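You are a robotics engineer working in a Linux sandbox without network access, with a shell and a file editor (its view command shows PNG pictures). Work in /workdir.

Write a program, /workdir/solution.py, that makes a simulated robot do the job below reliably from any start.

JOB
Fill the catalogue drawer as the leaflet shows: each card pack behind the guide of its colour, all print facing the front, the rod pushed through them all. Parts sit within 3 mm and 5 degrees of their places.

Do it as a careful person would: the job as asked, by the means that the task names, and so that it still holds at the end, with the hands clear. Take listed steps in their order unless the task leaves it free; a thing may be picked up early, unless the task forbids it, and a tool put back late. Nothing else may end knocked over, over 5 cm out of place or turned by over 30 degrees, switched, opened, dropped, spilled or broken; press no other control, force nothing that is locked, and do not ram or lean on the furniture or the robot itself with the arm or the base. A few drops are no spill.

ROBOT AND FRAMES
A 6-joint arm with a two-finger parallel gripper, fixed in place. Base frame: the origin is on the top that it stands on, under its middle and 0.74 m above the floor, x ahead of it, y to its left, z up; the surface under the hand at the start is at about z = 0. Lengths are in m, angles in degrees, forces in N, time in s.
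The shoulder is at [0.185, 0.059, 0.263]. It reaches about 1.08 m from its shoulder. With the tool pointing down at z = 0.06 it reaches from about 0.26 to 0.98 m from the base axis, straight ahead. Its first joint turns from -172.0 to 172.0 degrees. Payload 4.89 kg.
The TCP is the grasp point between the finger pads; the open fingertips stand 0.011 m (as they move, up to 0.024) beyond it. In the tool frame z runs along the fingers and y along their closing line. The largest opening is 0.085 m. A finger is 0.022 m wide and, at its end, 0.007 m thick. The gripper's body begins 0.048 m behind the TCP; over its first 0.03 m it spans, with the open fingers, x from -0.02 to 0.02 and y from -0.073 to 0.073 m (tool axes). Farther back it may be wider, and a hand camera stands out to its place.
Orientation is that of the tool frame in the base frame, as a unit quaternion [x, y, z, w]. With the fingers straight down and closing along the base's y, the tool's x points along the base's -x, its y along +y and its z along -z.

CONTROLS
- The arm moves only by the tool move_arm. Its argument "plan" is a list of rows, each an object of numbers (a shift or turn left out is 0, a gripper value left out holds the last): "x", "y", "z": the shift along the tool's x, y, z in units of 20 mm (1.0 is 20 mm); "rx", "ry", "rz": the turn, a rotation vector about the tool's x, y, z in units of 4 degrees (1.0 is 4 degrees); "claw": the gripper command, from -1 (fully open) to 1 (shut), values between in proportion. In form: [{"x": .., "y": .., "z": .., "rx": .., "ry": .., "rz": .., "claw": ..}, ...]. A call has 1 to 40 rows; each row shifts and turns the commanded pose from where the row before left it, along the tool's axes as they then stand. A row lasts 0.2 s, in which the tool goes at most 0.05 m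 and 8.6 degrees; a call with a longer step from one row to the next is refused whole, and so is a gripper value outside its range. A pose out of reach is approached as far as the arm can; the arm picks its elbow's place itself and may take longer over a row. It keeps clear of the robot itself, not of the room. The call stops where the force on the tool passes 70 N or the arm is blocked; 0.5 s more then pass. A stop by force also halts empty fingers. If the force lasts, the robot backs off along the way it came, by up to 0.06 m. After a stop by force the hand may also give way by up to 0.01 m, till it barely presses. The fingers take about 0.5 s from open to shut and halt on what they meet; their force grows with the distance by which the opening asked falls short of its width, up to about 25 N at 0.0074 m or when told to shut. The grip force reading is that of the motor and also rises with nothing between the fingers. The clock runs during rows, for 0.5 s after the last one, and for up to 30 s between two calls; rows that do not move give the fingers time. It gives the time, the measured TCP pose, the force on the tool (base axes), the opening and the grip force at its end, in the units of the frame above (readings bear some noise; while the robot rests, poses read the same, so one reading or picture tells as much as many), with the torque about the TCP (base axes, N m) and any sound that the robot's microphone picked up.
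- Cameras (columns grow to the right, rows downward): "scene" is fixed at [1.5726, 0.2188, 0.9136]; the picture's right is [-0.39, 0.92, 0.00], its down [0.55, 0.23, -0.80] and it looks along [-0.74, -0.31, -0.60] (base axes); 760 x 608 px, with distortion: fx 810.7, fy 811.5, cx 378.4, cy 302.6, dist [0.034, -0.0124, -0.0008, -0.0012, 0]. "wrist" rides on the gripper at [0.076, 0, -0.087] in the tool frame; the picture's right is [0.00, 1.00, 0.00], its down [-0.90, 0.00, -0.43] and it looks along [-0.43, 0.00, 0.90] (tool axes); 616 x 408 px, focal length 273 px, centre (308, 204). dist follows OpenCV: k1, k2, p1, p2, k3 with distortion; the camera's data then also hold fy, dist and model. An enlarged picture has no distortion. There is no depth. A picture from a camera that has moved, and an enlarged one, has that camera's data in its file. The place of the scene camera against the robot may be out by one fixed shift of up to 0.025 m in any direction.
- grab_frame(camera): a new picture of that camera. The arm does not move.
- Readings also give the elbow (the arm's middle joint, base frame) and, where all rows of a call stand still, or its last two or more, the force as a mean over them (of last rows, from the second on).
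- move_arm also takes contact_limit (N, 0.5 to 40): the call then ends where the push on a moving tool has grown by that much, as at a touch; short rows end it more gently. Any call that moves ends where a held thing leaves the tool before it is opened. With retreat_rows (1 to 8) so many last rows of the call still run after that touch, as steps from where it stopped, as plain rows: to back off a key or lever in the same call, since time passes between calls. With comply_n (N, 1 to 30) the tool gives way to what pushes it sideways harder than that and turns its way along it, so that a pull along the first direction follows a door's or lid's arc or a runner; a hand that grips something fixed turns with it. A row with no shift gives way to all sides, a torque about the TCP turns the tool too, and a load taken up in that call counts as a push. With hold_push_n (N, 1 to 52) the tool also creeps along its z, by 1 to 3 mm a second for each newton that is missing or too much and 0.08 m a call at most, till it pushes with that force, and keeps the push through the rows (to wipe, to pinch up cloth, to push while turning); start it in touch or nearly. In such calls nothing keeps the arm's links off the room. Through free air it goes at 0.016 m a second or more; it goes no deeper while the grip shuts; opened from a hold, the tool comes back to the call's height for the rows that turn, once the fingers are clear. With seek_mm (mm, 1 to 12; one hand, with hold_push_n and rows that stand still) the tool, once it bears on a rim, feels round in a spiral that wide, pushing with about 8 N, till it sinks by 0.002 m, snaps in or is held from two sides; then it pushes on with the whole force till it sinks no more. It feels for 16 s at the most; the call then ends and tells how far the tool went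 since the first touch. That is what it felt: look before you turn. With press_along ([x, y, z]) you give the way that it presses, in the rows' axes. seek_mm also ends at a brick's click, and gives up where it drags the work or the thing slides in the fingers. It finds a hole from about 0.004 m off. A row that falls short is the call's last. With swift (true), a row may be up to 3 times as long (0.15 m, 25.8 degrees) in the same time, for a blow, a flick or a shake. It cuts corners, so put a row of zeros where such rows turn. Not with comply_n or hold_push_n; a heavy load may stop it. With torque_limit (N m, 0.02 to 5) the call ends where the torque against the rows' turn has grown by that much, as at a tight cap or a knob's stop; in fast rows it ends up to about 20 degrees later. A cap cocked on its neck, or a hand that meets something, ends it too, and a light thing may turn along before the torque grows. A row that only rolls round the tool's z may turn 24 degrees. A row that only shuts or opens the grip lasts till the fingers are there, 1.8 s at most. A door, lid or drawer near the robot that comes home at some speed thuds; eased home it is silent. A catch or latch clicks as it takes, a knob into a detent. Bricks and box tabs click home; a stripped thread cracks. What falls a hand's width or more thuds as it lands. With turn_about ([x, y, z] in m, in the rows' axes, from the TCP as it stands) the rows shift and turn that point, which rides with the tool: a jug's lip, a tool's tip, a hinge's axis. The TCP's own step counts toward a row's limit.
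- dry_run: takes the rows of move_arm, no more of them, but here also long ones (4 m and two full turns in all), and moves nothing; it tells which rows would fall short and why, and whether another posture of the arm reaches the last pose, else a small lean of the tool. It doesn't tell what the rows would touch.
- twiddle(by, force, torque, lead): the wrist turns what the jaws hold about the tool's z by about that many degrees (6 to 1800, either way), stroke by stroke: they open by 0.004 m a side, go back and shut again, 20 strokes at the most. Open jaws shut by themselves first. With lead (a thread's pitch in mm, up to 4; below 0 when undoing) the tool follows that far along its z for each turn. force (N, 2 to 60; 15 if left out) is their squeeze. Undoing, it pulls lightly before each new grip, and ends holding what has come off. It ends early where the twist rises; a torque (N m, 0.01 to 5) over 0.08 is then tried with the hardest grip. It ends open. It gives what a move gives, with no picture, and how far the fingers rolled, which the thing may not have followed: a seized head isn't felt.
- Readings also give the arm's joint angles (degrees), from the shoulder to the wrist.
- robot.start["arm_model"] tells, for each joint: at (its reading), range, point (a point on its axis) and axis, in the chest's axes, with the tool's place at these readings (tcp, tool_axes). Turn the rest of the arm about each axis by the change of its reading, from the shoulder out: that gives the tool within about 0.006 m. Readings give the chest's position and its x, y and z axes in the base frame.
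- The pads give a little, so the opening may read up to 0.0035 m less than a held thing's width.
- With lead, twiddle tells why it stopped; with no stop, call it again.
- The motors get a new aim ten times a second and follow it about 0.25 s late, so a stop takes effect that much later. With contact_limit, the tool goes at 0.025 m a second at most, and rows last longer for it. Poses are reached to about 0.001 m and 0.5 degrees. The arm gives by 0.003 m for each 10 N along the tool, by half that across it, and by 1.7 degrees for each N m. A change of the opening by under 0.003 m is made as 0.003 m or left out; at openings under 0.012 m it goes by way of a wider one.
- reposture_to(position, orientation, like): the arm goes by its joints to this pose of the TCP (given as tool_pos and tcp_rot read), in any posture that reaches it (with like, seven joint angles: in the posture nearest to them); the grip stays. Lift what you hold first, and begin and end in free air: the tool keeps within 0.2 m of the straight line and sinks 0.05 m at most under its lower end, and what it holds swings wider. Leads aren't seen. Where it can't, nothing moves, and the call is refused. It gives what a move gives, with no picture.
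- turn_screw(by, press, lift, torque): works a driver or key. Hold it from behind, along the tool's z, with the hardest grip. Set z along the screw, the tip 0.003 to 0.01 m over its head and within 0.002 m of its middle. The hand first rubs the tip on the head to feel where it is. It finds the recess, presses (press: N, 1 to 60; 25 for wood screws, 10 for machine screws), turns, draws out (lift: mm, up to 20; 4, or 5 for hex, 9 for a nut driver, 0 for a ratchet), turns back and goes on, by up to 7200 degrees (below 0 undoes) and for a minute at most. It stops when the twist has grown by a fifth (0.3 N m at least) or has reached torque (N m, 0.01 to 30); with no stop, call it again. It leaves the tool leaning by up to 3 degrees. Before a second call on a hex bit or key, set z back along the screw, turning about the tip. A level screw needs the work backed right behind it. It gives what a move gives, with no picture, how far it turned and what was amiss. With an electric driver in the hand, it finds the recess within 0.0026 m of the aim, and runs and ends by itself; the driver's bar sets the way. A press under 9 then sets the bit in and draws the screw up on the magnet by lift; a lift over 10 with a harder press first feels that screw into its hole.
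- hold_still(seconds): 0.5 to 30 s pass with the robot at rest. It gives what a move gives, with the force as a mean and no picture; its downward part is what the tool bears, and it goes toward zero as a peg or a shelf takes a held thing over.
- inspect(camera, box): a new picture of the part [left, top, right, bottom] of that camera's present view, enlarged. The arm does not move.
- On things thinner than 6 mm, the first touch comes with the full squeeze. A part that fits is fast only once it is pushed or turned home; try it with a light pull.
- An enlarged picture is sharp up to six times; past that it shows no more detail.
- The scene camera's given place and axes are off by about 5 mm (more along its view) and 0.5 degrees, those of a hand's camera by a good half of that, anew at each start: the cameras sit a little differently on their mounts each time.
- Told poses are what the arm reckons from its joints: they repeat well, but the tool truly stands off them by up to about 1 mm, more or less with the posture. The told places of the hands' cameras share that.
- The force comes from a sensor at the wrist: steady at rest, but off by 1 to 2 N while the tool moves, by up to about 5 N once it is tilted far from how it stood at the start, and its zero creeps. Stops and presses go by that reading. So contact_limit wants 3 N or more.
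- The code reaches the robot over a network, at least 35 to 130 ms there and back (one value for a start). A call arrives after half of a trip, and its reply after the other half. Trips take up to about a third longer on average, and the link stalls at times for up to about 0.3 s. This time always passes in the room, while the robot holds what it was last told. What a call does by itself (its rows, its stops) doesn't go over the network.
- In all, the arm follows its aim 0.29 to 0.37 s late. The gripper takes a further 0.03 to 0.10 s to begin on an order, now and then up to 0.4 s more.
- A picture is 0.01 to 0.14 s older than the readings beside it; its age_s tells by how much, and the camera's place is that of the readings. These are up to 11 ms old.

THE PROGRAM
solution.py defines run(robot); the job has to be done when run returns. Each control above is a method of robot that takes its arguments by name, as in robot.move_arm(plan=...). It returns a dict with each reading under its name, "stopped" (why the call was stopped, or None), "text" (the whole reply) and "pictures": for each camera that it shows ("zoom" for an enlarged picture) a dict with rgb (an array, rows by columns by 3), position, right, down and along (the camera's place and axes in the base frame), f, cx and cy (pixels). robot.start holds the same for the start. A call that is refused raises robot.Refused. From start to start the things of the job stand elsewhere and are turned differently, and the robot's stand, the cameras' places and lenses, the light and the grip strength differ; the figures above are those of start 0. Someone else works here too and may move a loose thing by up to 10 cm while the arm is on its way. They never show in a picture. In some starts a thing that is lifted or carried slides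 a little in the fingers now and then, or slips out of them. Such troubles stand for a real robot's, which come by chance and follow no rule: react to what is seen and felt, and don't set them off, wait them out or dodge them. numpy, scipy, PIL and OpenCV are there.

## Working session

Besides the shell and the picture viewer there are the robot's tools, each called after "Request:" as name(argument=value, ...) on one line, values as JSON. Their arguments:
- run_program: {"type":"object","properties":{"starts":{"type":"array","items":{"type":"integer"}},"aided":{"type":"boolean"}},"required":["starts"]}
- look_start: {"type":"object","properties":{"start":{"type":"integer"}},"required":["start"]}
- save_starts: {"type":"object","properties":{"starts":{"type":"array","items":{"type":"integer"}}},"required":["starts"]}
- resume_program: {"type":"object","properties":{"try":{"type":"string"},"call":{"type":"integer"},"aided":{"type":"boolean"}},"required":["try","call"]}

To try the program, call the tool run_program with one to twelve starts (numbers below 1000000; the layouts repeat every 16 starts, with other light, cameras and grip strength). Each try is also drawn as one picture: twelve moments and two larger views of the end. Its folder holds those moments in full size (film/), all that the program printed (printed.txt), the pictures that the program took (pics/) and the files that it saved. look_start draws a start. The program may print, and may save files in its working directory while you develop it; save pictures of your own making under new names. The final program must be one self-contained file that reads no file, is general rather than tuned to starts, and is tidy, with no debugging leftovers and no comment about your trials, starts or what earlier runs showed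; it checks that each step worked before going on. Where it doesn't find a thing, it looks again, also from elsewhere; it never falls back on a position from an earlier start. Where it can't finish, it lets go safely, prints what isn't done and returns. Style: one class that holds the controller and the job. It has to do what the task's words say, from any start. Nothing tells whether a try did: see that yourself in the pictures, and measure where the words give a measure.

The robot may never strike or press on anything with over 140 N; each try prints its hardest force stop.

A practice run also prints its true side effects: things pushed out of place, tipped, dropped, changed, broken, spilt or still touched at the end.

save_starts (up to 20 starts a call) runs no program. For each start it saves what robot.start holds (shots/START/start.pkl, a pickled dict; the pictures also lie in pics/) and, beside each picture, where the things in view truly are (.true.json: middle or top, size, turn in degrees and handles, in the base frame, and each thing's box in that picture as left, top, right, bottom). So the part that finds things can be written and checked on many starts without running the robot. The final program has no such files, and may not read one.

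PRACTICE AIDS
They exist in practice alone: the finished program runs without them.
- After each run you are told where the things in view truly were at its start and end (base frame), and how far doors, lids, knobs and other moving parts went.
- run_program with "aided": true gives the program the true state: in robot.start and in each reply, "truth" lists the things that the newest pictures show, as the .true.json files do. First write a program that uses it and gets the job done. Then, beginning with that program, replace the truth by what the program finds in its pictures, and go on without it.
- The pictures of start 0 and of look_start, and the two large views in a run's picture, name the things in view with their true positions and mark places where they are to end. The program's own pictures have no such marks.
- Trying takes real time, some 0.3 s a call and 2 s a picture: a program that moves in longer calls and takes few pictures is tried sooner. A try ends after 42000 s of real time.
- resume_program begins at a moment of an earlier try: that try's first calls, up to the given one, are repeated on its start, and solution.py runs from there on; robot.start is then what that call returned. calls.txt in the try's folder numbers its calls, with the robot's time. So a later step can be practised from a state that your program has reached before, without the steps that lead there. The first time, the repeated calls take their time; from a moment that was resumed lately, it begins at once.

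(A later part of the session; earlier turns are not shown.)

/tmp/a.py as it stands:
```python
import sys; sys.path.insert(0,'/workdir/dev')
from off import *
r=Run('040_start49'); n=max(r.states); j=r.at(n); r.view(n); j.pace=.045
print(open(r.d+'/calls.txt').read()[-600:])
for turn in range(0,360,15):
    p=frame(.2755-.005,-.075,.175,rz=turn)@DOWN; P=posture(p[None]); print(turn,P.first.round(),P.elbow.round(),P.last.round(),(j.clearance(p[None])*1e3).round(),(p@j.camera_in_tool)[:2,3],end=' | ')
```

```bash
cd /workdir && wc -l src/*.py && cat src/a.py
```

```text
   765 src/a.py
   249 src/b.py
   222 src/c.py
   129 src/d.py
   229 src/e.py
  1594 src/main.py
  3188 total
"""Fill the catalogue drawer as its leaflet shows and push the rod through.

Things are found by their colour and outline, then measured by fitting the edges of a model to
enlarged pictures. Poses are 4x4 matrices in the base frame; lengths are in m, angles in degrees.
A thing's frame has x along its length and z up. Print faces -y; the drawer's front and the
rod's knob are at +x.
"""
import itertools
from types import SimpleNamespace

import cv2
import numpy as np
from numpy.linalg import inv, norm
from scipy.ndimage import distance_transform_edt
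from scipy.optimize import linear_sum_assignment
from scipy.spatial.transform import Rotation

# ---------------------------------------------------------------------------------- geometry


def frames(steps):
    """Poses from rows of (x, y, z, rx, ry, rz): a shift and a rotation vector."""
    steps = np.asarray(steps, float)
    poses = np.tile(np.eye(4), (len(steps), 1, 1))
    poses[:, :3, :3] = Rotation.from_rotvec(np.radians(steps[:, 3:])).as_matrix()
    poses[:, :3, 3] = steps[:, :3]
    return poses


def frame(x=0, y=0, z=0, rx=0, ry=0, rz=0):
    return frames([(x, y, z, rx, ry, rz)])[0]


def between(first, second):
    """The (x, y, z, rx, ry, rz) that leads from one pose to another, in the first one's axes."""
    step = inv(first) @ second
    return np.r_[step[:3, 3], np.degrees(Rotation.from_matrix(step[:3, :3]).as_rotvec())]


def apply(pose, points):
    return np.asarray(points, float) @ pose[:3, :3].T + pose[:3, 3]


def apply_all(poses, points):
    return np.asarray(points, float) @ poses[:, :3, :3].transpose(0, 2, 1) + poses[:, None, :3, 3]


def raised(pose, height):
    return frame(z=height) @ pose


def heading(pose):
    return np.degrees(np.arctan2(pose[1, 0], pose[0, 0]))


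def level(pose):
    """The pose of a thing that stands on the table, without the errors in height and tilt."""
    return frame(*pose[:2, 3], rz=heading(pose))


def unit(vectors):
    return vectors / np.maximum(norm(vectors, axis=-1, keepdims=True), 1e-12)


def boxes_mm(*extents):
    """Boxes as (lower corner, upper corner), from (x0, x1, y0, y1, z0, z1) in mm."""
    return np.sort(np.array(extents, float).reshape(-1, 3, 2)).transpose(0, 2, 1) / 1000


def corners(box):
    return np.array(list(itertools.product(*box.T)))


def box_distance(points, boxes):
    """Signed distance from each point to the nearest box."""
    out = np.maximum(boxes[:, 0] - points[..., None, :], points[..., None, :] - boxes[:, 1])
    return (norm(np.maximum(out, 0), axis=-1) + np.minimum(out.max(-1), 0)).min(-1)


def behind(points, eye, boxes):
    """Which points the boxes hide from the eye."""
    ray = (eye - points)[:, None]
    ray = np.where(abs(ray) < 1e-9, 1e-9, ray)
    first = (boxes[:, 0] + 2e-5 - points[:, None]) / ray
    second = (boxes[:, 1] - 2e-5 - points[:, None]) / ray
    enter, leave = np.minimum(first, second).max(2), np.maximum(first, second).min(2)
    return ((leave > enter) & (leave > 1e-4) & (enter < 1)).any(1)


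# ------------------------------------------------------------------------------------ shapes


def solid(boxes, spacing):
    """A union of boxes, with short pieces of its creases as (x, y, z, radius) at both ends."""
    starts, axes = [], []
    for (low, high), axis, i, j in itertools.product(boxes, range(3), (0, 1), (0, 1)):
        count = max(1, round((high - low)[axis] / spacing))
        for share in (np.arange(count) + 0.5) / count:
            starts.append(low + (high - low) * np.roll([share, i, j], axis))
            axes.append(axis)
    starts, axes, eye = np.array(starts), np.array(axes), np.eye(3)
    filled = sum(box_distance(starts + 5e-5 * (i * eye[axes - 1] + j * eye[axes - 2]), boxes) < 0
                 for i in (-1, 1) for j in (-1, 1))
    crease = filled % 2 == 1
    starts = np.c_[starts, np.zeros(len(starts))][crease]
    return SimpleNamespace(boxes=boxes, starts=starts, ends=starts + 1e-3 * np.eye(4)[axes[crease]],
                           bounds=np.array([boxes[:, 0].min(0), boxes[:, 1].max(0)]))


def turned(boxes, sections, rims):
    """A round shape, from sections (x0, radius0, x1, radius1, pieces) and rims (x, radius) in mm."""
    starts, ends = [], []
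    for (x, radius), angle in itertools.product(rims, range(0, 360, 20)):
        starts.append(frame(rx=angle) @ [x, radius, 0, 0] / 1000)
        ends.append(frame(rx=angle) @ [x, radius, 1, 0] / 1000)
    for (x0, r0, x1, r1, count), side in itertools.product(sections, (-1, 1)):
        first, last = np.array([[x0, 0, 0, side * r0], [x1, 0, 0, side * r1]]) / 1000
        for share in (np.arange(count) + 0.5) / count:
            starts.append(first + share * (last - first))
            ends.append(starts[-1] + 1e-3 * unit(last - first))
    return SimpleNamespace(boxes=boxes, starts=np.array(starts), ends=np.array(ends),
                           bounds=np.array([boxes[:, 0].min(0), boxes[:, 1].max(0)]))


def patch(length, width, place, gap=0.009):
    """Points on a flat rectangle and on a ring round it, to be matched with a colour."""
    along = np.linspace(-1, 1, 7) * max(0.45 * length, length / 2 - gap)
    across = np.linspace(-1, 1, 3 + int(width / 0.1)) * max(0.35 * width, width / 2 - gap)
    ring = [(x, side * (width / 2 + gap), 0) for x in along for side in (-1, 1)]
    ring += [(side * (length / 2 + gap), y, 0) for y in across for side in (-1, 1)]
    return SimpleNamespace(inside=apply(place, [(x, y, 0) for x in along for y in across]),
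                           ring=apply(place, ring), middle=place[:3, 3],
                           cell=np.clip(width / 5, 0.004, 0.025))


# The leaflet's steps fill the drawer from its back to its front in this order.
ORDER = ("orange", "white", "blue", "yellow", "pink", "green")
TAB = dict(orange=0.0425, white=0.0, blue=-0.0425, yellow=0.0425, pink=0.0, green=-0.0425)
PITCH = 0.033
GROOVES = -0.0765 + PITCH * np.arange(6)
FLOOR, RIM, FRONT_TOP, FRONT_FACE, HOLE_HEIGHT = 0.0065, 0.0523, 0.088, 0.1102, 0.0187
HOLE_PLAY = 0.0015
PACK_HEIGHT, BOARD_HEIGHT, TAB_HEIGHT = 0.075, 0.076, 0.096
ROD_TIP, ROD_COLLAR, ROD_KNOB, KNOB_WIDTH = -0.126, 0.1002, 0.124, 0.016
ROD_READY, ROD_HOME = -0.015, ROD_COLLAR - ROD_TIP
ROD_IN_CRADLE = frame(x=-0.02, z=0.0225)
SLOTS = [frame(x, y, 0.005) for x in (-0.08, 0.08) for y in (-0.03, 0, 0.03)]
PIVOT = frame(x=-0.05)
PAGE = frame(z=0.135, rx=60)

SEATS = {"rod": frame(x=FRONT_FACE - ROD_COLLAR, z=HOLE_HEIGHT - HOLE_PLAY)}
SEATS.update({f"{c} pack": frame(x - PITCH / 2, 0, FLOOR, rz=90) for c, x in zip(ORDER, GROOVES)})
SEATS.update({f"{c} guide": frame(x, 0, FLOOR, rz=90) for c, x in zip(ORDER, GROOVES)})


def drawer_boxes():
    breaks = np.r_[-108, (1000 * GROOVES[:, None] + [-2.1, 2.1]).ravel(), 94.4].reshape(-1, 2)
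    ribs = [(x0, x1, 64 * side, 68 * side, 6, 52.3) for x0, x1 in breaks for side in (-1, 1)]
    return boxes_mm((-118, -108, -73, 73, 0, 52.3), (94.4, 110.2, -77, 77, 0, 88),
                    (-108, 94.4, -68, 68, 0, 6), (-108, 94.4, 68, 73, 0, 52.3),
                    (-108, 94.4, -73, -68, 0, 52.3), (110.2, 118, -20, 20, 40, 48), *ribs)


SHAPES = {
    "drawer": solid(drawer_boxes(), 0.005),
    "stand": solid(boxes_mm((-156, 156, -45, 45, 0, 22)), 0.005),
    "cradle": solid(boxes_mm((-85, 85, -18, 18, 0, 8),
                             *[(64 * i, 76 * i, 3 * j, 12 * j, 8, 26)
                               for i in (-1, 1) for j in (-1, 1)]), 0.004),
    "rod": turned(boxes_mm((-118, 101, -1.7, 1.7, -1.7, 1.7), (100, 110, -3.5, 3.5, -3.5, 3.5),
                           (109, 126, -5.5, 5.5, -5.5, 5.5)),
                  [(-126, 0.4, -118.5, 2.5, 6), (-118, 2.5, 99, 2.5, 55), (101, 5, 107, 5, 3),
                   (111, 8, 123, 8, 5)], [(100, 5), (109.7, 8), (125.7, 7)]),
}
SHAPES.update({f"{c} pack": solid(boxes_mm((-62.5, 62.5, -12, 12, 0, 75)), 0.003) for c in ORDER})
SHAPES.update({f"{c} guide": solid(boxes_mm((-67, 67, -1.5, 1.5, 0, 76),
                                            (1e3 * x - 21, 1e3 * x + 21, -1.5, 1.5, 76, 96)), 0.003)
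               for c, x in TAB.items()})
LEAFLET_BOXES = boxes_mm((-210, 210, -152, 152, -100, 0))
# The table's frame lies under the leaflet, which stands with its back to the wall.
WALL_BOXES = boxes_mm((-1500, 1500, 100, 900, -100, 1500))
TABLE_EDGE, OVERHANG = -0.71, 0.025
SHAPES["table"] = solid(boxes_mm((-900, 900, 1000 * TABLE_EDGE, 900, -30, 0)), 0.01)
PACKS, GUIDES = [f"{c} pack" for c in ORDER], [f"{c} guide" for c in ORDER]
PARTS = [name for step in zip(PACKS, GUIDES) for name in step]
THICKNESS = {"rod": 0.005, **dict.fromkeys(PACKS, 0.024), **dict.fromkeys(GUIDES, 0.003)}
CARRY_HEIGHT = 0.12
ABOUT = frame(rz=180)

# How far a pose may be off, as (x, y, z, rx, ry, rz) in the thing's own axes.
ON_TABLE = np.array([0.005, 0.005, 0.0003, 0.1, 0.1, 3])
IN_SLOT = np.array([0.002, 0.0015, 0.0005, 1, 0.3, 0.7])
IN_FINGERS = np.array([0.003, 0.0005, 0.003, 0.5, 3, 0.5])
IN_SEAT = np.array([0.001, 0.0015, 0.002, 1, 1, 1])
IN_HOLE = np.array([0.004, 0.001, 0.0005, 0, 0.3, 0.7])
FALLEN = np.array([0.005, 0.005, 0.007, 6, 3, 3])
ALONG_WALL = np.array([0, 0.008, 0, 0, 0, 1.5])
GOOD_MATCH = 0.6
FAINT = 0.13

PATCHES = {
    "drawer": patch(0.228, 0.148, frame(x=-0.004, z=RIM), 0.014),
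    "stand": patch(0.312, 0.09, frame(z=0.022), 0.012),
    "cradle": patch(0.17, 0.036, frame(z=0.008)),
    "leaflet": patch(0.42, 0.3, PAGE, 0.012),
    "pack": patch(0.125, 0.024, frame(z=PACK_HEIGHT)),
}


def half_turns(name, pose):
    """The four poses in which a part's body fills the same room."""
    middle = frame(*SHAPES[name].boxes[0].mean(0))
    return pose @ middle @ frames(np.c_[np.zeros((4, 3)), 180 * np.eye(4, 3, -1)]) @ inv(middle)


def hems(name):
    """Points a little inside and a little outside the outlines of both faces of a part."""
    shape = SHAPES[name]
    low, high = shape.bounds + [[-0.013], [0.013]]
    points = np.random.default_rng(0).uniform(low, high, (330, 3))
    points[:, 1] = 0.8 * shape.bounds[1, 1] * np.sign(points[:, 1])
    distance = box_distance(points, shape.boxes * [1, 100, 1])
    return points[(-0.016 < distance) & (distance < -0.003)], points[abs(distance - 0.0085) < 0.004]


# Colours, with the table taken as grey of brightness 1: hue, hue tolerance, least and most
# saturation, and the brightnesses that are too dark and bright enough.
COLOURS = {
    "orange pack": (27, 12, 0.35, 1.1, 1.3, 1.6), "orange guide": (17, 8, 0.62, 1.1, 0.35, 0.45),
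    "white pack": (0, 360, -1, 0.14, 1.15, 1.9), "white guide": (0, 360, -1, 0.16, 1.1, 1.4),
    "blue pack": (216, 20, 0.19, 1.1, 0.8, 1), "blue guide": (220, 20, 0.45, 1.1, 0.35, 0.45),
    "yellow pack": (53, 11, 0.3, 1.1, 1, 1.2), "yellow guide": (47, 9, 0.6, 1.1, 0.45, 0.55),
    "pink pack": (335, 29, 0.1, 1.1, 1.2, 1.6), "pink guide": (340, 18, 0.42, 1.1, 0.45, 0.55),
    "green pack": (128, 35, 0.15, 1.1, 0.8, 1), "green guide": (138, 30, 0.33, 1.1, 0.25, 0.35),
    "drawer": (0, 360, 0.2, 1.1, 0.18, 0.22), "stand": (0, 360, 0.25, 1.1, 0.18, 0.22),
    "cradle": (36, 16, 0.25, 1.1, 0.45, 0.55), "leaflet": (0, 360, -1, 0.11, 1.25, 2),
}

# ------------------------------------------------------------------------------------- robot

FINGERTIP, FINGER_ROOM = 0.0238, 0.009
SURVEY_HEIGHT = 0.33
DOWN = frame(rx=180)
SHOULDER = np.array([0.06, 0, 0.263])
UPPER_ARM, FOREARM, WRIST_SIDE, WRIST_AHEAD, WRIST_TO_TCP = 0.425, 0.392, 0.1333, 0.0997, 0.242
ROBOT_BOXES = boxes_mm((-150, 155, -215, 150, 55, 100), (-130, 140, -110, 110, 0, 200),
                       (-120, -60, -198, -138, 100, 900))
# Spheres (x, y, z, radius) round the gripper's body, its camera and the last link.
HAND_SPHERES = np.array([(0, 0, -80, 35), (0, 42, -62, 22), (0, -42, -62, 22), (-35, 0, -72, 26),
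                         (78, 0, -98, 24), (0, 0, -125, 45), (0, 0, -180, 45),
                         (0, 0, -242, 52)]) / 1000
# Spheres along a finger, as (distance from its tip, radius).
FINGER_SPHERES = np.array([(3.6, 3.6), (14.8, 7), (31.8, 7), (51.8, 13), (70, 16)]) / 1000


def fingertip(opening):
    """How far the fingertips stand beyond the TCP; they swing on links."""
    return np.sqrt(0.05715 ** 2 - (opening / 2 - 0.0062) ** 2) - 0.0331


def hand_boxes(opening):
    """What the gripper hides from a camera, in the tool frame."""
    half, tip = 500 * opening, 1000 * fingertip(opening)
    fingers = [box for side in (-1, 1) for box in (
        (-12.5, 12.5, side * (half + 0.1), side * (half + 16), tip - 50, tip + 1),
        (-21, 21, side * min(half - 2, 22), side * (half + 50), -75, tip - 40))]
    return boxes_mm((-40, 30, -42, 42, -300, -68), (-55, -20, -25, 25, -110, -48), *fingers)


def pinch(x, z, tilt=0, turn=0):
    """The tool's pose, in a thing's frame, with the fingertips on both its faces at (x, z)."""
    return frame(x, 0, z, ry=tilt) @ frame(rz=turn) @ DOWN @ frame(z=-FINGERTIP)


def spare_grasps(name):
    """Ways to hold a fallen pack or guide, by its faces or by its long edges, each with a cost."""
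    shape, options = SHAPES[name], []
    (_, face, height), half = shape.boxes[0, 1], np.ptp(shape.bounds, axis=0) / 2
    for x, turn in itertools.product(np.linspace(-0.056, 0.056, 17), (0, 180)):
        for side, tilt in itertools.product(range(4), (-30, -15, 0, 15, 30)):
            edge = frame(z=half[2], ry=90 * side) @ frame(z=half[0 if side % 2 else 2])
            if box_distance(apply(edge, [(x - 0.01, 0, -0.005), (x + 0.01, 0, -0.005)]),
                            shape.boxes).max() < 0:
                options.append((0.5 + 4 * abs(x), edge @ pinch(x, -0.013, tilt, turn)))
        if box_distance(np.array([x, 0, height + 0.016]), shape.boxes) > 0.014:
            depths = (0.018, 0.01) if name in PACKS else (0.007, 0.0036, 0.0028, 0.002)
            for side, (rank, depth), tilt in itertools.product((-90, 90), enumerate(depths), (0, -20, 20)):
                grasp = frame(z=height / 2, rx=side) @ pinch(x, face - depth, tilt, turn)
                options.append((4 * abs(x) + 0.1 * rank + abs(tilt) / 50,
                                grasp @ frame(z=FINGERTIP - fingertip(height))))
    return options


def drawn_back(pose, distance):
    """The tool's pose that far off a grip: as steeply up as the fingers' pads can slide."""
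    way = pose[2, :3] * [1, 0, 1] - [0, 0, 0.1]
    return pose @ frame(*distance * unit(way))


def by_edges(grasp):
    return abs(grasp[2, 1]) > 0.7


def width_at(name, grasp):
    """How wide a thing is where the fingers hold it."""
    if by_edges(grasp):
        return SHAPES[name].boxes[0, 1, 2]
    on_knob = name == "rod" and apply(grasp, (0, 0, FINGERTIP))[0] > ROD_COLLAR
    return KNOB_WIDTH if on_knob else THICKNESS[name]


def posture(poses):
    """Four of the joints' angles, and spheres round the forearm and wrist, for tool poses."""
    along, across = poses[:, :3, 2], poses[:, :3, 0]
< truncated lines 323-511 >
...f.robot.move_arm(plan=plan + [{"x": 0.0}], **options)
            self.read(reply)
            self.aim = poses[-1]
            miss = between(self.aim, self.tool)
            if self.stopped or norm(miss[:3]) > 0.008 or norm(miss[3:]) > 3:
                line = np.concatenate([sweep(a, b, 0.0005) for a, b in zip(poses, poses[1:])])
                off = norm((line - self.tool)[:, :3, 3], axis=1) + norm(line - self.tool, axis=(1, 2)) / 20
                self.aim = line[off.argmin()] if off.min() < 0.0025 else self.tool
                return False
            # The commanded pose isn't told: let its estimate drift toward the readings.
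            if norm(self.force) < 5:
                self.aim = self.aim @ frame(*0.1 * miss)
        return True

    def move(self, goal, pace=0.045, **options):
        return self.follow(sweep(self.aim, goal, pace), **options)

    def feel(self, legs, limit=4):
        """Go through (pose, pace) legs, ending at a touch; tell whether nothing was touched."""
        starts = [self.aim] + [pose for pose, _ in legs]
        path = np.concatenate([sweep(a, b, pace) for a, (b, pace) in zip(starts, legs)])
        return self.follow(path, contact_limit=limit)

    def grip(self, opening):
        self.read(self.robot.move_arm(plan=[{"claw": float(np.clip(1 - opening / 0.0425, -1, 1))}]))

    def obstacles(self, ignore=()):
        found = [(np.eye(4), ROBOT_BOXES)]
        if self.leaflet is not None:
            found += [(self.leaflet @ PAGE, LEAFLET_BOXES), (self.table, WALL_BOXES)]
            found += [(self.table, SHAPES["table"].boxes)] * ("table" not in ignore)
        return found + [(pose, SHAPES[name].boxes[:6]) for name, pose in self.poses.items()
                        if name != self.held and name not in ignore]

    def room(self, points, ignore=()):
        """Distance from each point to the nearest known thing."""
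        return np.min([box_distance(apply(inv(pose), points), boxes)
                       for pose, boxes in self.obstacles(ignore)], axis=0)

    def clearance(self, poses, ignore=(), opening=None, bare=False):
        """For each tool pose, the room left round the wrist, the hand and what it holds."""
        opening = self.opening if opening is None else opening
        fingers = [(x, side * (opening / 2 + r), fingertip(opening) - back, r)
                   for side in (-1, 1) for x in (-0.007, 0.007) for back, r in FINGER_SPHERES]
        spheres = np.r_[HAND_SPHERES, fingers]
        if self.held and not bare:
            outline = SHAPES[self.held].starts
            outline = outline[::len(outline) // 45]
            spheres = np.r_[spheres, np.c_[apply(self.in_hand, outline[:, :3]), abs(outline[:, 3])]]
        centres = np.concatenate([apply_all(poses, spheres[:, :3]), posture(poses).spheres], axis=1)
        return (self.room(centres, ignore) - np.r_[spheres[:, 3], [0.05] * 5]).min(1)

    def route(self, goal):
        """A short path to the goal that keeps clear of what is known."""
        def through(detours):
            stops = [self.aim] + [frame(*shift) @ line[int(share * (len(line) - 1))]
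                                  for share, shift in zip((0.15, 0.5, 0.85), detours)] + [goal]
            return list(zip(stops, stops[1:]))

        def rate(legs):
            poses = np.concatenate([sweep(a, b, 0.015) for a, b in legs])
            gaps, excess = self.clearance(poses), overreach(poses[len(poses) // 10:])
            length = norm(np.diff(poses[:, :3, 3], axis=0), axis=1).sum()
            cost = length + excess + 0.3 * (np.maximum(1 - gaps / 0.02, 0) ** 3).sum()
            return (cost + 1, -1) if excess else (cost, gaps.min())

        line = sweep(self.aim, goal, 0.01)
        best, detours = [(self.aim, goal)], np.zeros((3, 3))
        cost, gap = rate(best)
        wanted = min(0.018, self.clearance(np.array([self.aim, goal])).min() - 0.002)
        for trial in range(400):
            if gap >= wanted and trial % 80 == 0:
                break
            shake = self.random.normal(size=(3, 3)) + self.random.normal(size=3)
            other = detours + shake * self.random.choice([0.008, 0.02, 0.05])
            other[:, 2] = abs(other[:, 2])
            rating = rate(through(other))
            if rating[0] < cost:
                (cost, gap), best, detours = rating, through(other), other
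        if gap < min(wanted, 0.001):
            raise RuntimeError("there is no clear way for the arm")
        return np.concatenate([sweep(a, b, self.pace * (0.78 if self.held else 1)) for a, b in best])

    def travel(self, goal, exactly=True):
        """Go to the goal; once the arm has met something unforeseen, it goes slowly for good."""
        arrived = self.follow(self.route(goal))
        if self.stopped:
            self.pace = 0.01
            raise RuntimeError("the arm was stopped on its way")
        if exactly and not arrived:
            raise RuntimeError("the arm fell short of its goal")

    def rise(self, height, pace=0.02):
        """Go straight up till the TCP is at that height, drawing in where the reach ends."""
        goal = raised(self.aim, max(height - self.aim[2, 3], 0))
        return self.move(self.within_reach(goal), pace)

    @staticmethod
    def within_reach(pose):
        """The pose, shifted over the table as far as the first joint and the elbow need."""
        x, y, _ = 0.004 * unit((pose[:3, 3] - SHOULDER) * [1, 1, 0])
        for _ in range(100):
            joints = posture(pose[None])
            if not 18 < joints.elbow[0] < 157:
                pose = frame(*np.sign(joints.elbow - 90) * [x, y]) @ pose
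            elif joints.first[0] < -105.5:
                pose = frame(-y, x) @ pose
            else:
                break
        return pose

    # --------------------------------------------------------------------------- perception

    def as_view(self, camera, picture):
        told = np.eye(4)
        axes = np.array([picture["right"], picture["down"], picture["along"]]).T
        told[:3, :3] = Rotation.from_matrix(axes).as_matrix()
        told[:3, 3] = picture["position"]
        rgb = cv2.GaussianBlur(np.asarray(picture["rgb"], np.float32), (0, 0), 0.7)
        return SimpleNamespace(camera=camera, told=told, focal=picture["f"], rgb=rgb,
                               centre=np.array([picture["cx"], picture["cy"]]) - 0.5,
                               size=np.array(rgb.shape[1::-1]), image=16 * np.sqrt(rgb + 10),
                               tool=self.tool, hand=hand_boxes(self.opening))

    def eye(self, view):
        return view.told @ self.mounts[view.camera]

    def wide_view(self):
        return self.as_view("wrist", self.robot.grab_frame(camera="wrist")["pictures"]["wrist"])

    def close_view(self, camera, points, margin=0.015):
        """An enlarged picture that takes in the points."""
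        lens = self.lenses[camera]
        told = lens.told if camera == "scene" else self.tool @ self.camera_in_tool
        local = apply(inv(told @ self.mounts[camera]), points)
        pixels = np.clip(project(lens, local), 0, lens.size)
        extent = np.ptp(pixels, axis=0) + 2 * margin * lens.focal / abs(local[:, 2].mean())
        half = lens.size / 2 * np.clip((extent / lens.size).max(), 1 / 6, 0.98)
        middle = np.clip((pixels.min(0) + pixels.max(0)) / 2, half, lens.size - half)
        box = [int(round(v)) for v in (*middle - half, *middle + half)]
        return self.as_view(camera, self.robot.inspect(camera=camera, box=box)["pictures"]["zoom"])

    def outline(self, name):
        return apply(self.poses[name], corners(SHAPES[name].bounds))

    def hidden(self, view, points, poses):
        """Which points the robot or the known things cover, with some things at other poses."""
        eye, middle = self.eye(view)[:3, 3], points.sum(0) / max(len(points), 1)
        covers = [(view.tool, view.hand), (np.eye(4), ROBOT_BOXES)]
        covers += [(pose, SHAPES[name].boxes) for name, pose in {**self.poses, **poses}.items()
                   if name in poses or norm(pose[:2, 3] - middle[:2]) < 0.35]
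        return np.any([behind(apply(inv(at), points), apply(inv(at), eye), boxes)
                       for at, boxes in covers], axis=0)

    def visible_edges(self, view, name, pose):
        """Both ends of the pieces of a thing's edges that the view shows, in the thing's frame."""
        shape, to_camera = SHAPES[name], inv(self.eye(view)) @ pose
        aside = unit(np.cross([1, 0, 0], inv(to_camera)[:3, 3]))
        starts, ends = (p[:, :3] + p[:, 3:] * aside for p in (shape.starts, shape.ends))
        local = apply(to_camera, starts)
        slant = norm(np.cross(unit(local), unit(apply(to_camera, ends) - local)), axis=1)
        shown = in_picture(view, project(view, local), 4) & (slant > 0.35)
        if name in GUIDES:
            # On a thin board, inner edges are easily taken for its outline: leave them out.
            shown &= box_distance(apply(inv(to_camera), 1.002 * local), shape.boxes) > 0
        shown[shown] = ~self.hidden(view, apply(pose, starts[shown]), {name: pose})
        return starts[shown], ends[shown]

    def scan(self, views, edges, pose, span):
        return [scan_edges(view, inv(self.eye(view)) @ pose, starts, ends, span)
                for view, (starts, ends) in zip(views, edges) if len(starts)]

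    def hunt(self, scans, free, total):
        """Of many random changes, in units of free, the one that brings most edges near edges."""
        changes = self.random.normal(size=(3000, 12)) * np.linspace(0, 2, 3000)[:, None] ** 0.5
        gaps = [distance_transform_edt(scan.clarity < 0.6, sampling=(1e4, 0.5)) for scan in scans]
        typical = np.mean([norm(scan.slopes * free, axis=1).mean() / scan.scale for scan in scans])
        for tolerance in np.geomspace(0.0008 + 0.25 * typical, 0.0005, 7):
            score = -0.003 * ((total + changes) ** 2).sum(1)
            for scan, gap, share in zip(scans, gaps, importance(scans, free)):
                merit = np.exp(-0.5 * (gap / scan.scale / tolerance) ** 2)
                merit -= 0.5 * merit.mean(1, keepdims=True)
                step = np.rint(2 * (changes @ (scan.slopes * free).T - scan.steps[0])).astype(int)
                score += merit[scan.pieces, np.clip(step, 0, len(scan.steps) - 1)] @ share
            best = changes[np.argsort(-score)[:50]]
            leaps = np.where(self.random.random((1500, 12)) < 0.1, 2, 0.7 * tolerance / typical)
            changes = np.repeat(best, 30, axis=0) + self.random.normal(size=(1500, 12)) * leaps
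        return best[0]

    def measure(self, views, name, guess, spread, play=np.zeros(6), hunts=3):
        """Fit a thing's edges to the views; give its pose and the share of its edges that show.

        spread tells how far each of the pose's six numbers may be off. With play, which tells
        the same of the camera on its mount, that is fitted too.
        """
        free, total = np.r_[spread, play], np.zeros(12)
        free[3] *= name != "rod"
        camera, pose, match = views[0].camera, guess, 0.0
        for span in [None] * hunts + [0.0015] + [0.001] * 4:
            if span != 0.001:
                edges = [self.visible_edges(view, name, pose) for view in views]
            scans = self.scan(views, edges, pose, span or 0.01 + 3.5 * free[[0, 1, 2, 6]].max())
            if not scans:
                return guess, 0.0
            if span is None:
                step = self.hunt(scans, free, total)
            else:
                step, match = settle(scans, free, total)
            total += step
            pose = pose @ frame(*(free * step)[:6])
            self.mounts[camera] = self.mounts[camera] @ frame(*(free * step)[6:])
        return pose, match

    def table_covered(self, view):
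        """For each pixel, whether known things stand in front of the table (0 to 1)."""
        pixels = (np.moveaxis(np.mgrid[:60, :80][::-1], 0, -1) + 0.5) / [80, 60] * view.size
        eye = self.eye(view)
        rays = np.insert((pixels.reshape(-1, 2) - view.centre) / view.focal, 2, 1, 1) @ eye[:3, :3].T
        points = eye[:3, 3] - rays * eye[2, 3] / np.minimum(rays[:, 2:], -0.2)
        return cv2.resize(self.hidden(view, points, {}).reshape(60, 80).astype(float), view.size)

    def colour_maps(self, views, name, shaded=False):
        """White in the shade is as grey as the table: it counts only where that can't show."""
        return [colour_map(view, self.grey[view.camera], name,
                           0.8 * self.table_covered(view) if shaded else 0) for view in views]

    def colours_at(self, views, maps, points):
        """The colour maps' values at the points: one layer for each view, NaN where unseen."""
        layers = []
        for view, values in zip(views, maps):
            pixels = project(view, apply(inv(self.eye(view)), points))
            column, row = np.moveaxis(np.clip(pixels + 0.5, 0, view.size - 1).astype(int), -1, 0)
            layers.append(np.where(in_picture(view, pixels, 0), values[row, column], np.nan))
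        return np.array(layers)

    def coloured(self, views, maps, points):
        layers = self.colours_at(views, maps, points)
        return np.nansum(layers, axis=0) / (np.isfinite(layers).sum(0) + 0.05)

    def search(self, views, name, face, middle, extent, keep_out=()):
        """Where on the table a face of the thing's colour is, with other colours round it."""
        def rate(places):
            poses = frames(places) @ frame(*-face.middle[:2])
            ring = np.fmin.reduce(self.colours_at(views, maps, apply_all(poses, face.ring)))
            inside = self.coloured(views, maps, apply_all(poses, face.inside))
            outward = (poses[:, :2, 1] * unit(places[:, :2] - self.middle)).sum(1)
            turned_away = (name == "leaflet") & ((outward < 0.7) | ((places[:, 5] + 15) % 90 > 30))
            return inside.mean(1) - np.nan_to_num(ring, nan=0.5).mean(1) - turned_away

        maps = self.colour_maps(views, name)
        axes = [np.arange(c - e, c + e, face.cell) for c, e in zip(middle, extent)]
        cells = np.array(list(itertools.product(*axes, face.middle[2:])))
        merit = self.coloured(views, maps, cells)
        for pose, boxes in keep_out:
            merit[box_distance(apply(inv(pose), cells), boxes) < 0.005] = 0
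        cells = cells[np.argsort(-merit)[:np.clip((merit > 0.45).sum(), 1, 1500)]]
        places = np.array([(x, y, 0, 0, 0, yaw) for x, y, _ in cells for yaw in range(0, 360, 10)])
        scores = np.concatenate([rate(part) for part in np.array_split(places, 12)])
        for size in (1, 0.6, 0.3):
            places = np.repeat(places[np.argsort(-scores)[:20]], 40, axis=0)
            places += self.random.normal(size=places.shape) * size * [face.cell, face.cell, 0, 0, 0, 5]
            scores = rate(places)
        return frame(*places[scores.argmax()]) @ frame(*-face.middle[:2]), scores.max()
```

```bash
cd /workdir && cat src/b.py
```

```text
    def search_fallen(self, views, name, middle, extent, cell):
        """The poses, at any tilt, in which a part best fills the room that shows its colour."""
        def rate(poses):
            within, around = (
                tuple(np.clip((apply_all(poses, points - centre) - low) / cell + 0.5, 0,
                              counts - 1).astype(int).T) for points in probes)
            return filled[within].mean(0) - least[around].mean(0)

        low = np.r_[np.subtract(middle, extent), -cell]
        counts = (np.r_[2 * np.array(extent), 0.15] / cell).astype(int)
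        cells = low + cell * np.moveaxis(np.indices(counts), 0, -1)
        layers = self.colours_at(views, self.colour_maps(views, name, "white" in name), cells)
        least = np.nan_to_num(np.fmin.reduce(layers), nan=0.5)
        likely = np.nansum(layers, axis=0) > 1.3
        likely[likely] = self.room(cells[likely], [name]) > -0.001
        if not likely.any():
            return []
        for view, layer in zip(views, layers):
            layer[likely] = np.where(self.hidden(view, cells[likely], {}), np.nan, layer[likely])
        filled = likely * (np.nansum(layers, axis=0) / (np.isfinite(layers).sum(0) + 0.2)) ** 2
        filled[:, :, -1] = 0
        probes, centre = hems(name), SHAPES[name].boxes[0].mean(0)
        seeds = self.random.choice(cells.reshape(-1, 3), 12000, p=unit(filled.ravel() + 1e-6) ** 2)
        poses = frames(np.c_[seeds, Rotation.random(12000, self.random).as_rotvec(degrees=True)])
        poses = poses[np.argsort(-rate(poses))[:150]]
        for size in np.geomspace(1, 0.1, 20):
            steps = self.random.normal(size=(150, 20, 6)) * size * np.repeat([0.01, 14], 3)
            steps[:, 0] = 0
            tried = poses[:, None] @ frames(steps.reshape(-1, 6)).reshape(150, 20, 4, 4)
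            scores = rate(tried.reshape(-1, 4, 4)).reshape(150, 20)
            poses = tried[np.arange(150), scores.argmax(1)]
        scores, found = scores.max(1), []
        while scores.max() > 0.15 and len(found) < 5:
            best = poses[scores.argmax()]
            found.append(best @ frame(*-centre))
            apart = abs(inv(best) @ poses) - np.eye(4)
            scores[(norm(apart, axis=(1, 2)) < 0.3) & (norm(apart[:, :, 3], axis=1) < 0.012)] = 0
        return found

    def ink(self, view, name, pose):
        """How dark the print is on the side of a pack or guide that faces -y; NaN if unseen."""
        if name in PACKS:
            across, heights = np.arange(-0.04, 0.04, 5e-4), np.arange(0.03, 0.068, 5e-4)
        else:
            across = TAB[name.split()[0]] + np.arange(-0.016, 0.016, 3e-4)
            heights = np.arange(0.081, 0.092, 3e-4)
        depth = SHAPES[name].bounds[0, 1]
        points = apply(pose, [(x, depth, z) for z in heights for x in across])
        pixels = project(view, apply(inv(self.eye(view)), points))
        shown = in_picture(view, pixels, 1) & ~self.hidden(view, points, {name: pose})
        if shown.mean() < 0.7 or unit(points[0] - self.eye(view)[:3, 3]) @ pose[:3, 1] < 0.22:
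            return np.nan
        face = sample(view.rgb.max(2), pixels.reshape(len(heights), -1, 2))
        paper = cv2.morphologyEx(face, cv2.MORPH_CLOSE, np.ones((1, 13)))
        return np.percentile((1 - face / paper).ravel()[shown], 95)

    # ------------------------------------------------------------------------------- finding

    def look_at(self, points, offset, turns=range(0, 360, 15)):
        """Picture the points with the wrist camera, from about that offset to their middle."""
        def cost(pose):
            camera = pose @ self.camera_in_tool
            shown = in_picture(lens, project(lens, apply(inv(camera), probes)), 10)
            shown &= ~behind(apply(inv(pose), probes), mount, hand_boxes(self.opening))
            return 4 * norm(camera[:3, 3] - eye) - shown.mean() + 0.004 * len(sweep(self.aim, pose))

        eye, lens, mount = points.mean(0) + offset, self.lenses["wrist"], self.camera_in_tool[:3, 3]
        probes = np.r_[points, (points + points.mean(0)) / 2]
        for x, y in np.outer([0, 0.06, 0.12, 0.2], unit(self.middle - eye[:2])):
            poses = [self.within_reach(frame(*eye + [x, y, z], rz=turn) @ DOWN @ frame(*-mount))
                     for turn in turns for z in (0, 0.06, 0.15)]
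            poses = [pose for pose, gap in zip(poses, self.clearance(np.array(poses)))
                     if gap > 0.02 and reachable(pose)]
            if poses:
                self.travel(min(poses, key=cost), exactly=False)
                return self.close_view("wrist", points, 0.025)
        raise RuntimeError("there is no place to look from")

    def survey(self):
        """Wide views of the whole work area, taken from slightly other places each time."""
        self.rise(SURVEY_HEIGHT, 0.045)
        if not self.held:
            self.grip(0.085)
        views = []
        for x, y, turn in ((-0.27, -0.1, 200), (0.22, -0.1, 260), (0.22, 0.14, 100), (-0.2, 0.1, 110)):
            place = self.middle + [x, y] + self.random.uniform(-0.02, 0.02, 2)
            pose = frame(*place, SURVEY_HEIGHT, rz=turn) @ DOWN
            self.travel(self.within_reach(pose), exactly=False)
            views.append(self.wide_view())
        return views + [self.close_view("scene", np.array([[*self.middle, 0.05]]), 1)]

    def learn_grey(self, views):
        """Take the table's colour as the camera's grey."""
        table = np.c_[self.middle + self.random.uniform(-1, 1, (3000, 2)) * [0.4, 0.2], np.zeros(3000)]
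        colours = []
        for view in views:
            pixels = project(view, apply(inv(self.eye(view)), table))
            colours.extend(sample(view.rgb, pixels[in_picture(view, pixels, 0)][None])[0])
        colours = np.array(colours)
        lit = colours[colours.sum(1) > 0.6 * np.median(colours.sum(1))]
        self.grey[views[0].camera] = np.median(lit, axis=0)

    def spot(self, views, names):
        """Place things roughly by their colours in wide views; forget those that don't show."""
        for name in names:
            others = [(self.poses[key], SHAPES[key].bounds[None] * [1, 1, 4])
                      for key in self.poses if key != name]
            if self.leaflet is not None and name != "leaflet":
                others += [(self.leaflet @ PAGE, LEAFLET_BOXES), (self.table, WALL_BOXES)]
            pose, score = self.search(views, name, PATCHES[name.split()[-1]], self.middle,
                                      (0.6, 0.45), others)
            if name == "leaflet":
                if score < 0.3:
                    raise RuntimeError("the leaflet isn't to be seen")
                self.leaflet = pose
                self.table = frame(*pose[:2, 3], rz=90 * round(heading(pose) / 90))
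            elif score > 0.4:
                self.poses[name] = pose
            else:
                self.poses.pop(name, None)

    def calibrate(self, views, guesses, spread, play):
        """Find how a camera sits on its mount, by the drawer's edges."""
        camera, results = views[0].camera, []
        for guess in 2 * guesses:
            self.mounts[camera] = np.eye(4)
            fit = self.measure(views, "drawer", guess, spread, [play] * 3 + [0.4] * 3)
            results.append((*fit, self.mounts[camera]))
        self.poses["drawer"], match, self.mounts[camera] = max(results, key=lambda fit: fit[1])
        if match < GOOD_MATCH:
            raise RuntimeError(f"the {camera} camera doesn't show the drawer clearly")

    def get_bearings(self):
        """Find the things on the table and calibrate both cameras."""
        overview = self.survey()
        self.learn_grey(overview[:-1])
        self.learn_grey(overview[-1:])
        self.spot(overview[:-1], ["drawer"])
        if "drawer" not in self.poses:
            raise RuntimeError("the drawer isn't to be seen")
        guess = self.poses["drawer"]
        views = [self.look_at(self.outline("drawer"), (x, y, 0.26), range(turn - 20, turn + 21, 10))
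                 for x, y, turn in ((0.09, 0.09, 90), (-0.11, 0.09, 175), (-0.11, -0.08, 185),
                                    (0.06, -0.09, 255))]
        self.calibrate(views, [guess, guess @ frame(x=-0.008, rz=180)], ON_TABLE, 0.003)
        view = self.close_view("scene", self.outline("drawer"), 0.05)
        self.calibrate([view], [self.poses["drawer"]], np.zeros(6), 0.016)
        self.drawer_home = self.poses["drawer"]
        self.spot(overview, ["leaflet", "stand", "cradle", *PACKS])

    def look_from_sides(self, pose, bounds, height, slant=0.45):
        """Views of a box from above both of its long sides, the nearer one first."""
        aside = slant * height * pose[:3, 1] * np.sign(pose[:3, 1] @ (self.aim - pose)[:3, 3])
        return [self.look_at(apply(pose, corners(bounds)), offset + [0, 0, height])
                for offset in (aside, -aside)]

    def facing(self, views, name, pose):
        """The pose or its half turn, whichever has the print toward -y."""
        front, back = (np.fmax.reduce([self.ink(view, name, side) for view in views])
                       for side in (pose, pose @ ABOUT))
        if np.isnan(front) and np.isnan(back):
            raise RuntimeError(f"neither face of the {name} is to be seen")
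        return pose if np.nan_to_num(front, nan=FAINT) > np.nan_to_num(back, nan=FAINT) else pose @ ABOUT

    def refit(self, views, name, spread, *guesses, least=GOOD_MATCH):
        """Measure a thing from each guess, and keep the best pose if it is a good fit."""
        nearby, match = self.measure(views, name, guesses[0], spread, hunts=0)
        fits = [(nearby, 1.04 * match)] + [self.measure(views, name, guess, spread) for guess in guesses]
        if max(match for _, match in fits) < 0.75:
            fits += [self.measure(views, name, guess, 2 * spread) for guess in guesses]
        pose, match = max(fits, key=lambda fit: fit[1])
        good = match > least - 0.1 * (name == "rod")
        if good:
            self.poses[name] = pose
            if name == "drawer":
                self.poses.update({part: pose @ SEATS[part] for part in self.seated})
        return good

    def find(self, name):
        """The pose of the drawer, stand or cradle; if it is lost, the table is searched again."""
        if name not in self.poses:
            riders = {"drawer": self.seated, "stand": set(GUIDES) - set(self.seated)}.get(name, ())
            self.poses = {key: pose for key, pose in self.poses.items() if key not in riders}
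            self.spot(self.survey(), [name])
        if name not in self.poses:
            raise RuntimeError(f"the {name} isn't to be seen")
        return self.poses[name]

    def locate_drawer(self):
        guess = level(self.find("drawer"))
        if guess[:3, 0] @ self.drawer_home[:3, 0] < 0:
            guess = self.poses["drawer"] = guess @ frame(x=-0.008) @ ABOUT
        self.poses.update({part: guess @ SEATS[part] for part in self.seated})
        views = self.look_from_sides(guess, SHAPES["drawer"].bounds, 0.26)
        guesses = [guess @ frame(x=x) for x in (0, -0.017, -0.034, 0.017)]
        if not self.refit(views, "drawer", 1.5 * ON_TABLE, *guesses):
            self.lose("drawer")
        return views

    def locate_pack(self, name):
        views = self.look_from_sides(self.poses[name], SHAPES[name].bounds, 0.23)
        if not self.refit(views, name, ON_TABLE, level(self.poses[name])):
            self.lose(name)
        self.poses[name] = self.facing(views, name, self.poses[name])

    def sort_guides(self, views):
        """Tell by colour which slot of the stand each waiting guide is in; give those found."""
        names = [name for name in GUIDES if name not in self.seated]
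        slots = level(self.poses["stand"]) @ np.array(SLOTS)
        band = [(x, 0, z) for x in np.linspace(-0.06, 0.06, 13) for z in (0.06, 0.066, 0.072)]
        scores = np.array([self.coloured(views, self.colour_maps(views, name),
                                         apply_all(slots, band)).mean(1) for name in names])
        for row, slot in zip(*linear_sum_assignment(-scores)):
            self.poses[names[row]] = slots[slot]
            if scores[row, slot] < 0.1:
                del self.poses[names[row]]
        return [name for name in names if name in self.poses]

    def locate_guides(self):
        filled = SHAPES["stand"].bounds + [[0, 0, 0], [0, 0, 0.08]]
        views = self.look_from_sides(self.find("stand"), filled, 0.28)
        self.sort_guides(views)
        if not self.refit(views, "stand", 1.5 * ON_TABLE, level(self.poses["stand"])):
            self.lose("stand")
        for name in self.sort_guides(views):
            if not self.refit(views, name, IN_SLOT, self.poses[name], self.poses[name] @ ABOUT):
                del self.poses[name]

    def locate_guide(self, name):
        """A guide with its tab in the middle shows only by its label which way it faces."""
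        pose = self.poses[name]
        if TAB[name.split()[0]] == 0:
            tab = SHAPES[name].boxes[1]
            views = self.look_from_sides(pose, tab, 0.17, 0.7)
            views.append(self.close_view("scene", apply(pose, corners(tab))))
            if not self.refit(views, name, IN_SLOT, pose):
                self.lose(name)
            self.poses[name] = self.facing(views, name, self.poses[name])

    def locate_rod(self):
        self.poses.pop("rod", None)
        cradle = level(self.find("cradle"))
        views = self.look_from_sides(cradle, boxes_mm((-150, 150, -20, 20, 0, 30))[0], 0.22)
        if not self.refit(views, "cradle", ON_TABLE, cradle):
            self.lose("cradle")
        guesses = [level(self.poses["cradle"]) @ turn @ ROD_IN_CRADLE for turn in (np.eye(4), ABOUT)]
        if not self.refit(views, "rod", IN_SLOT, *guesses):
            self.lose("rod")
```

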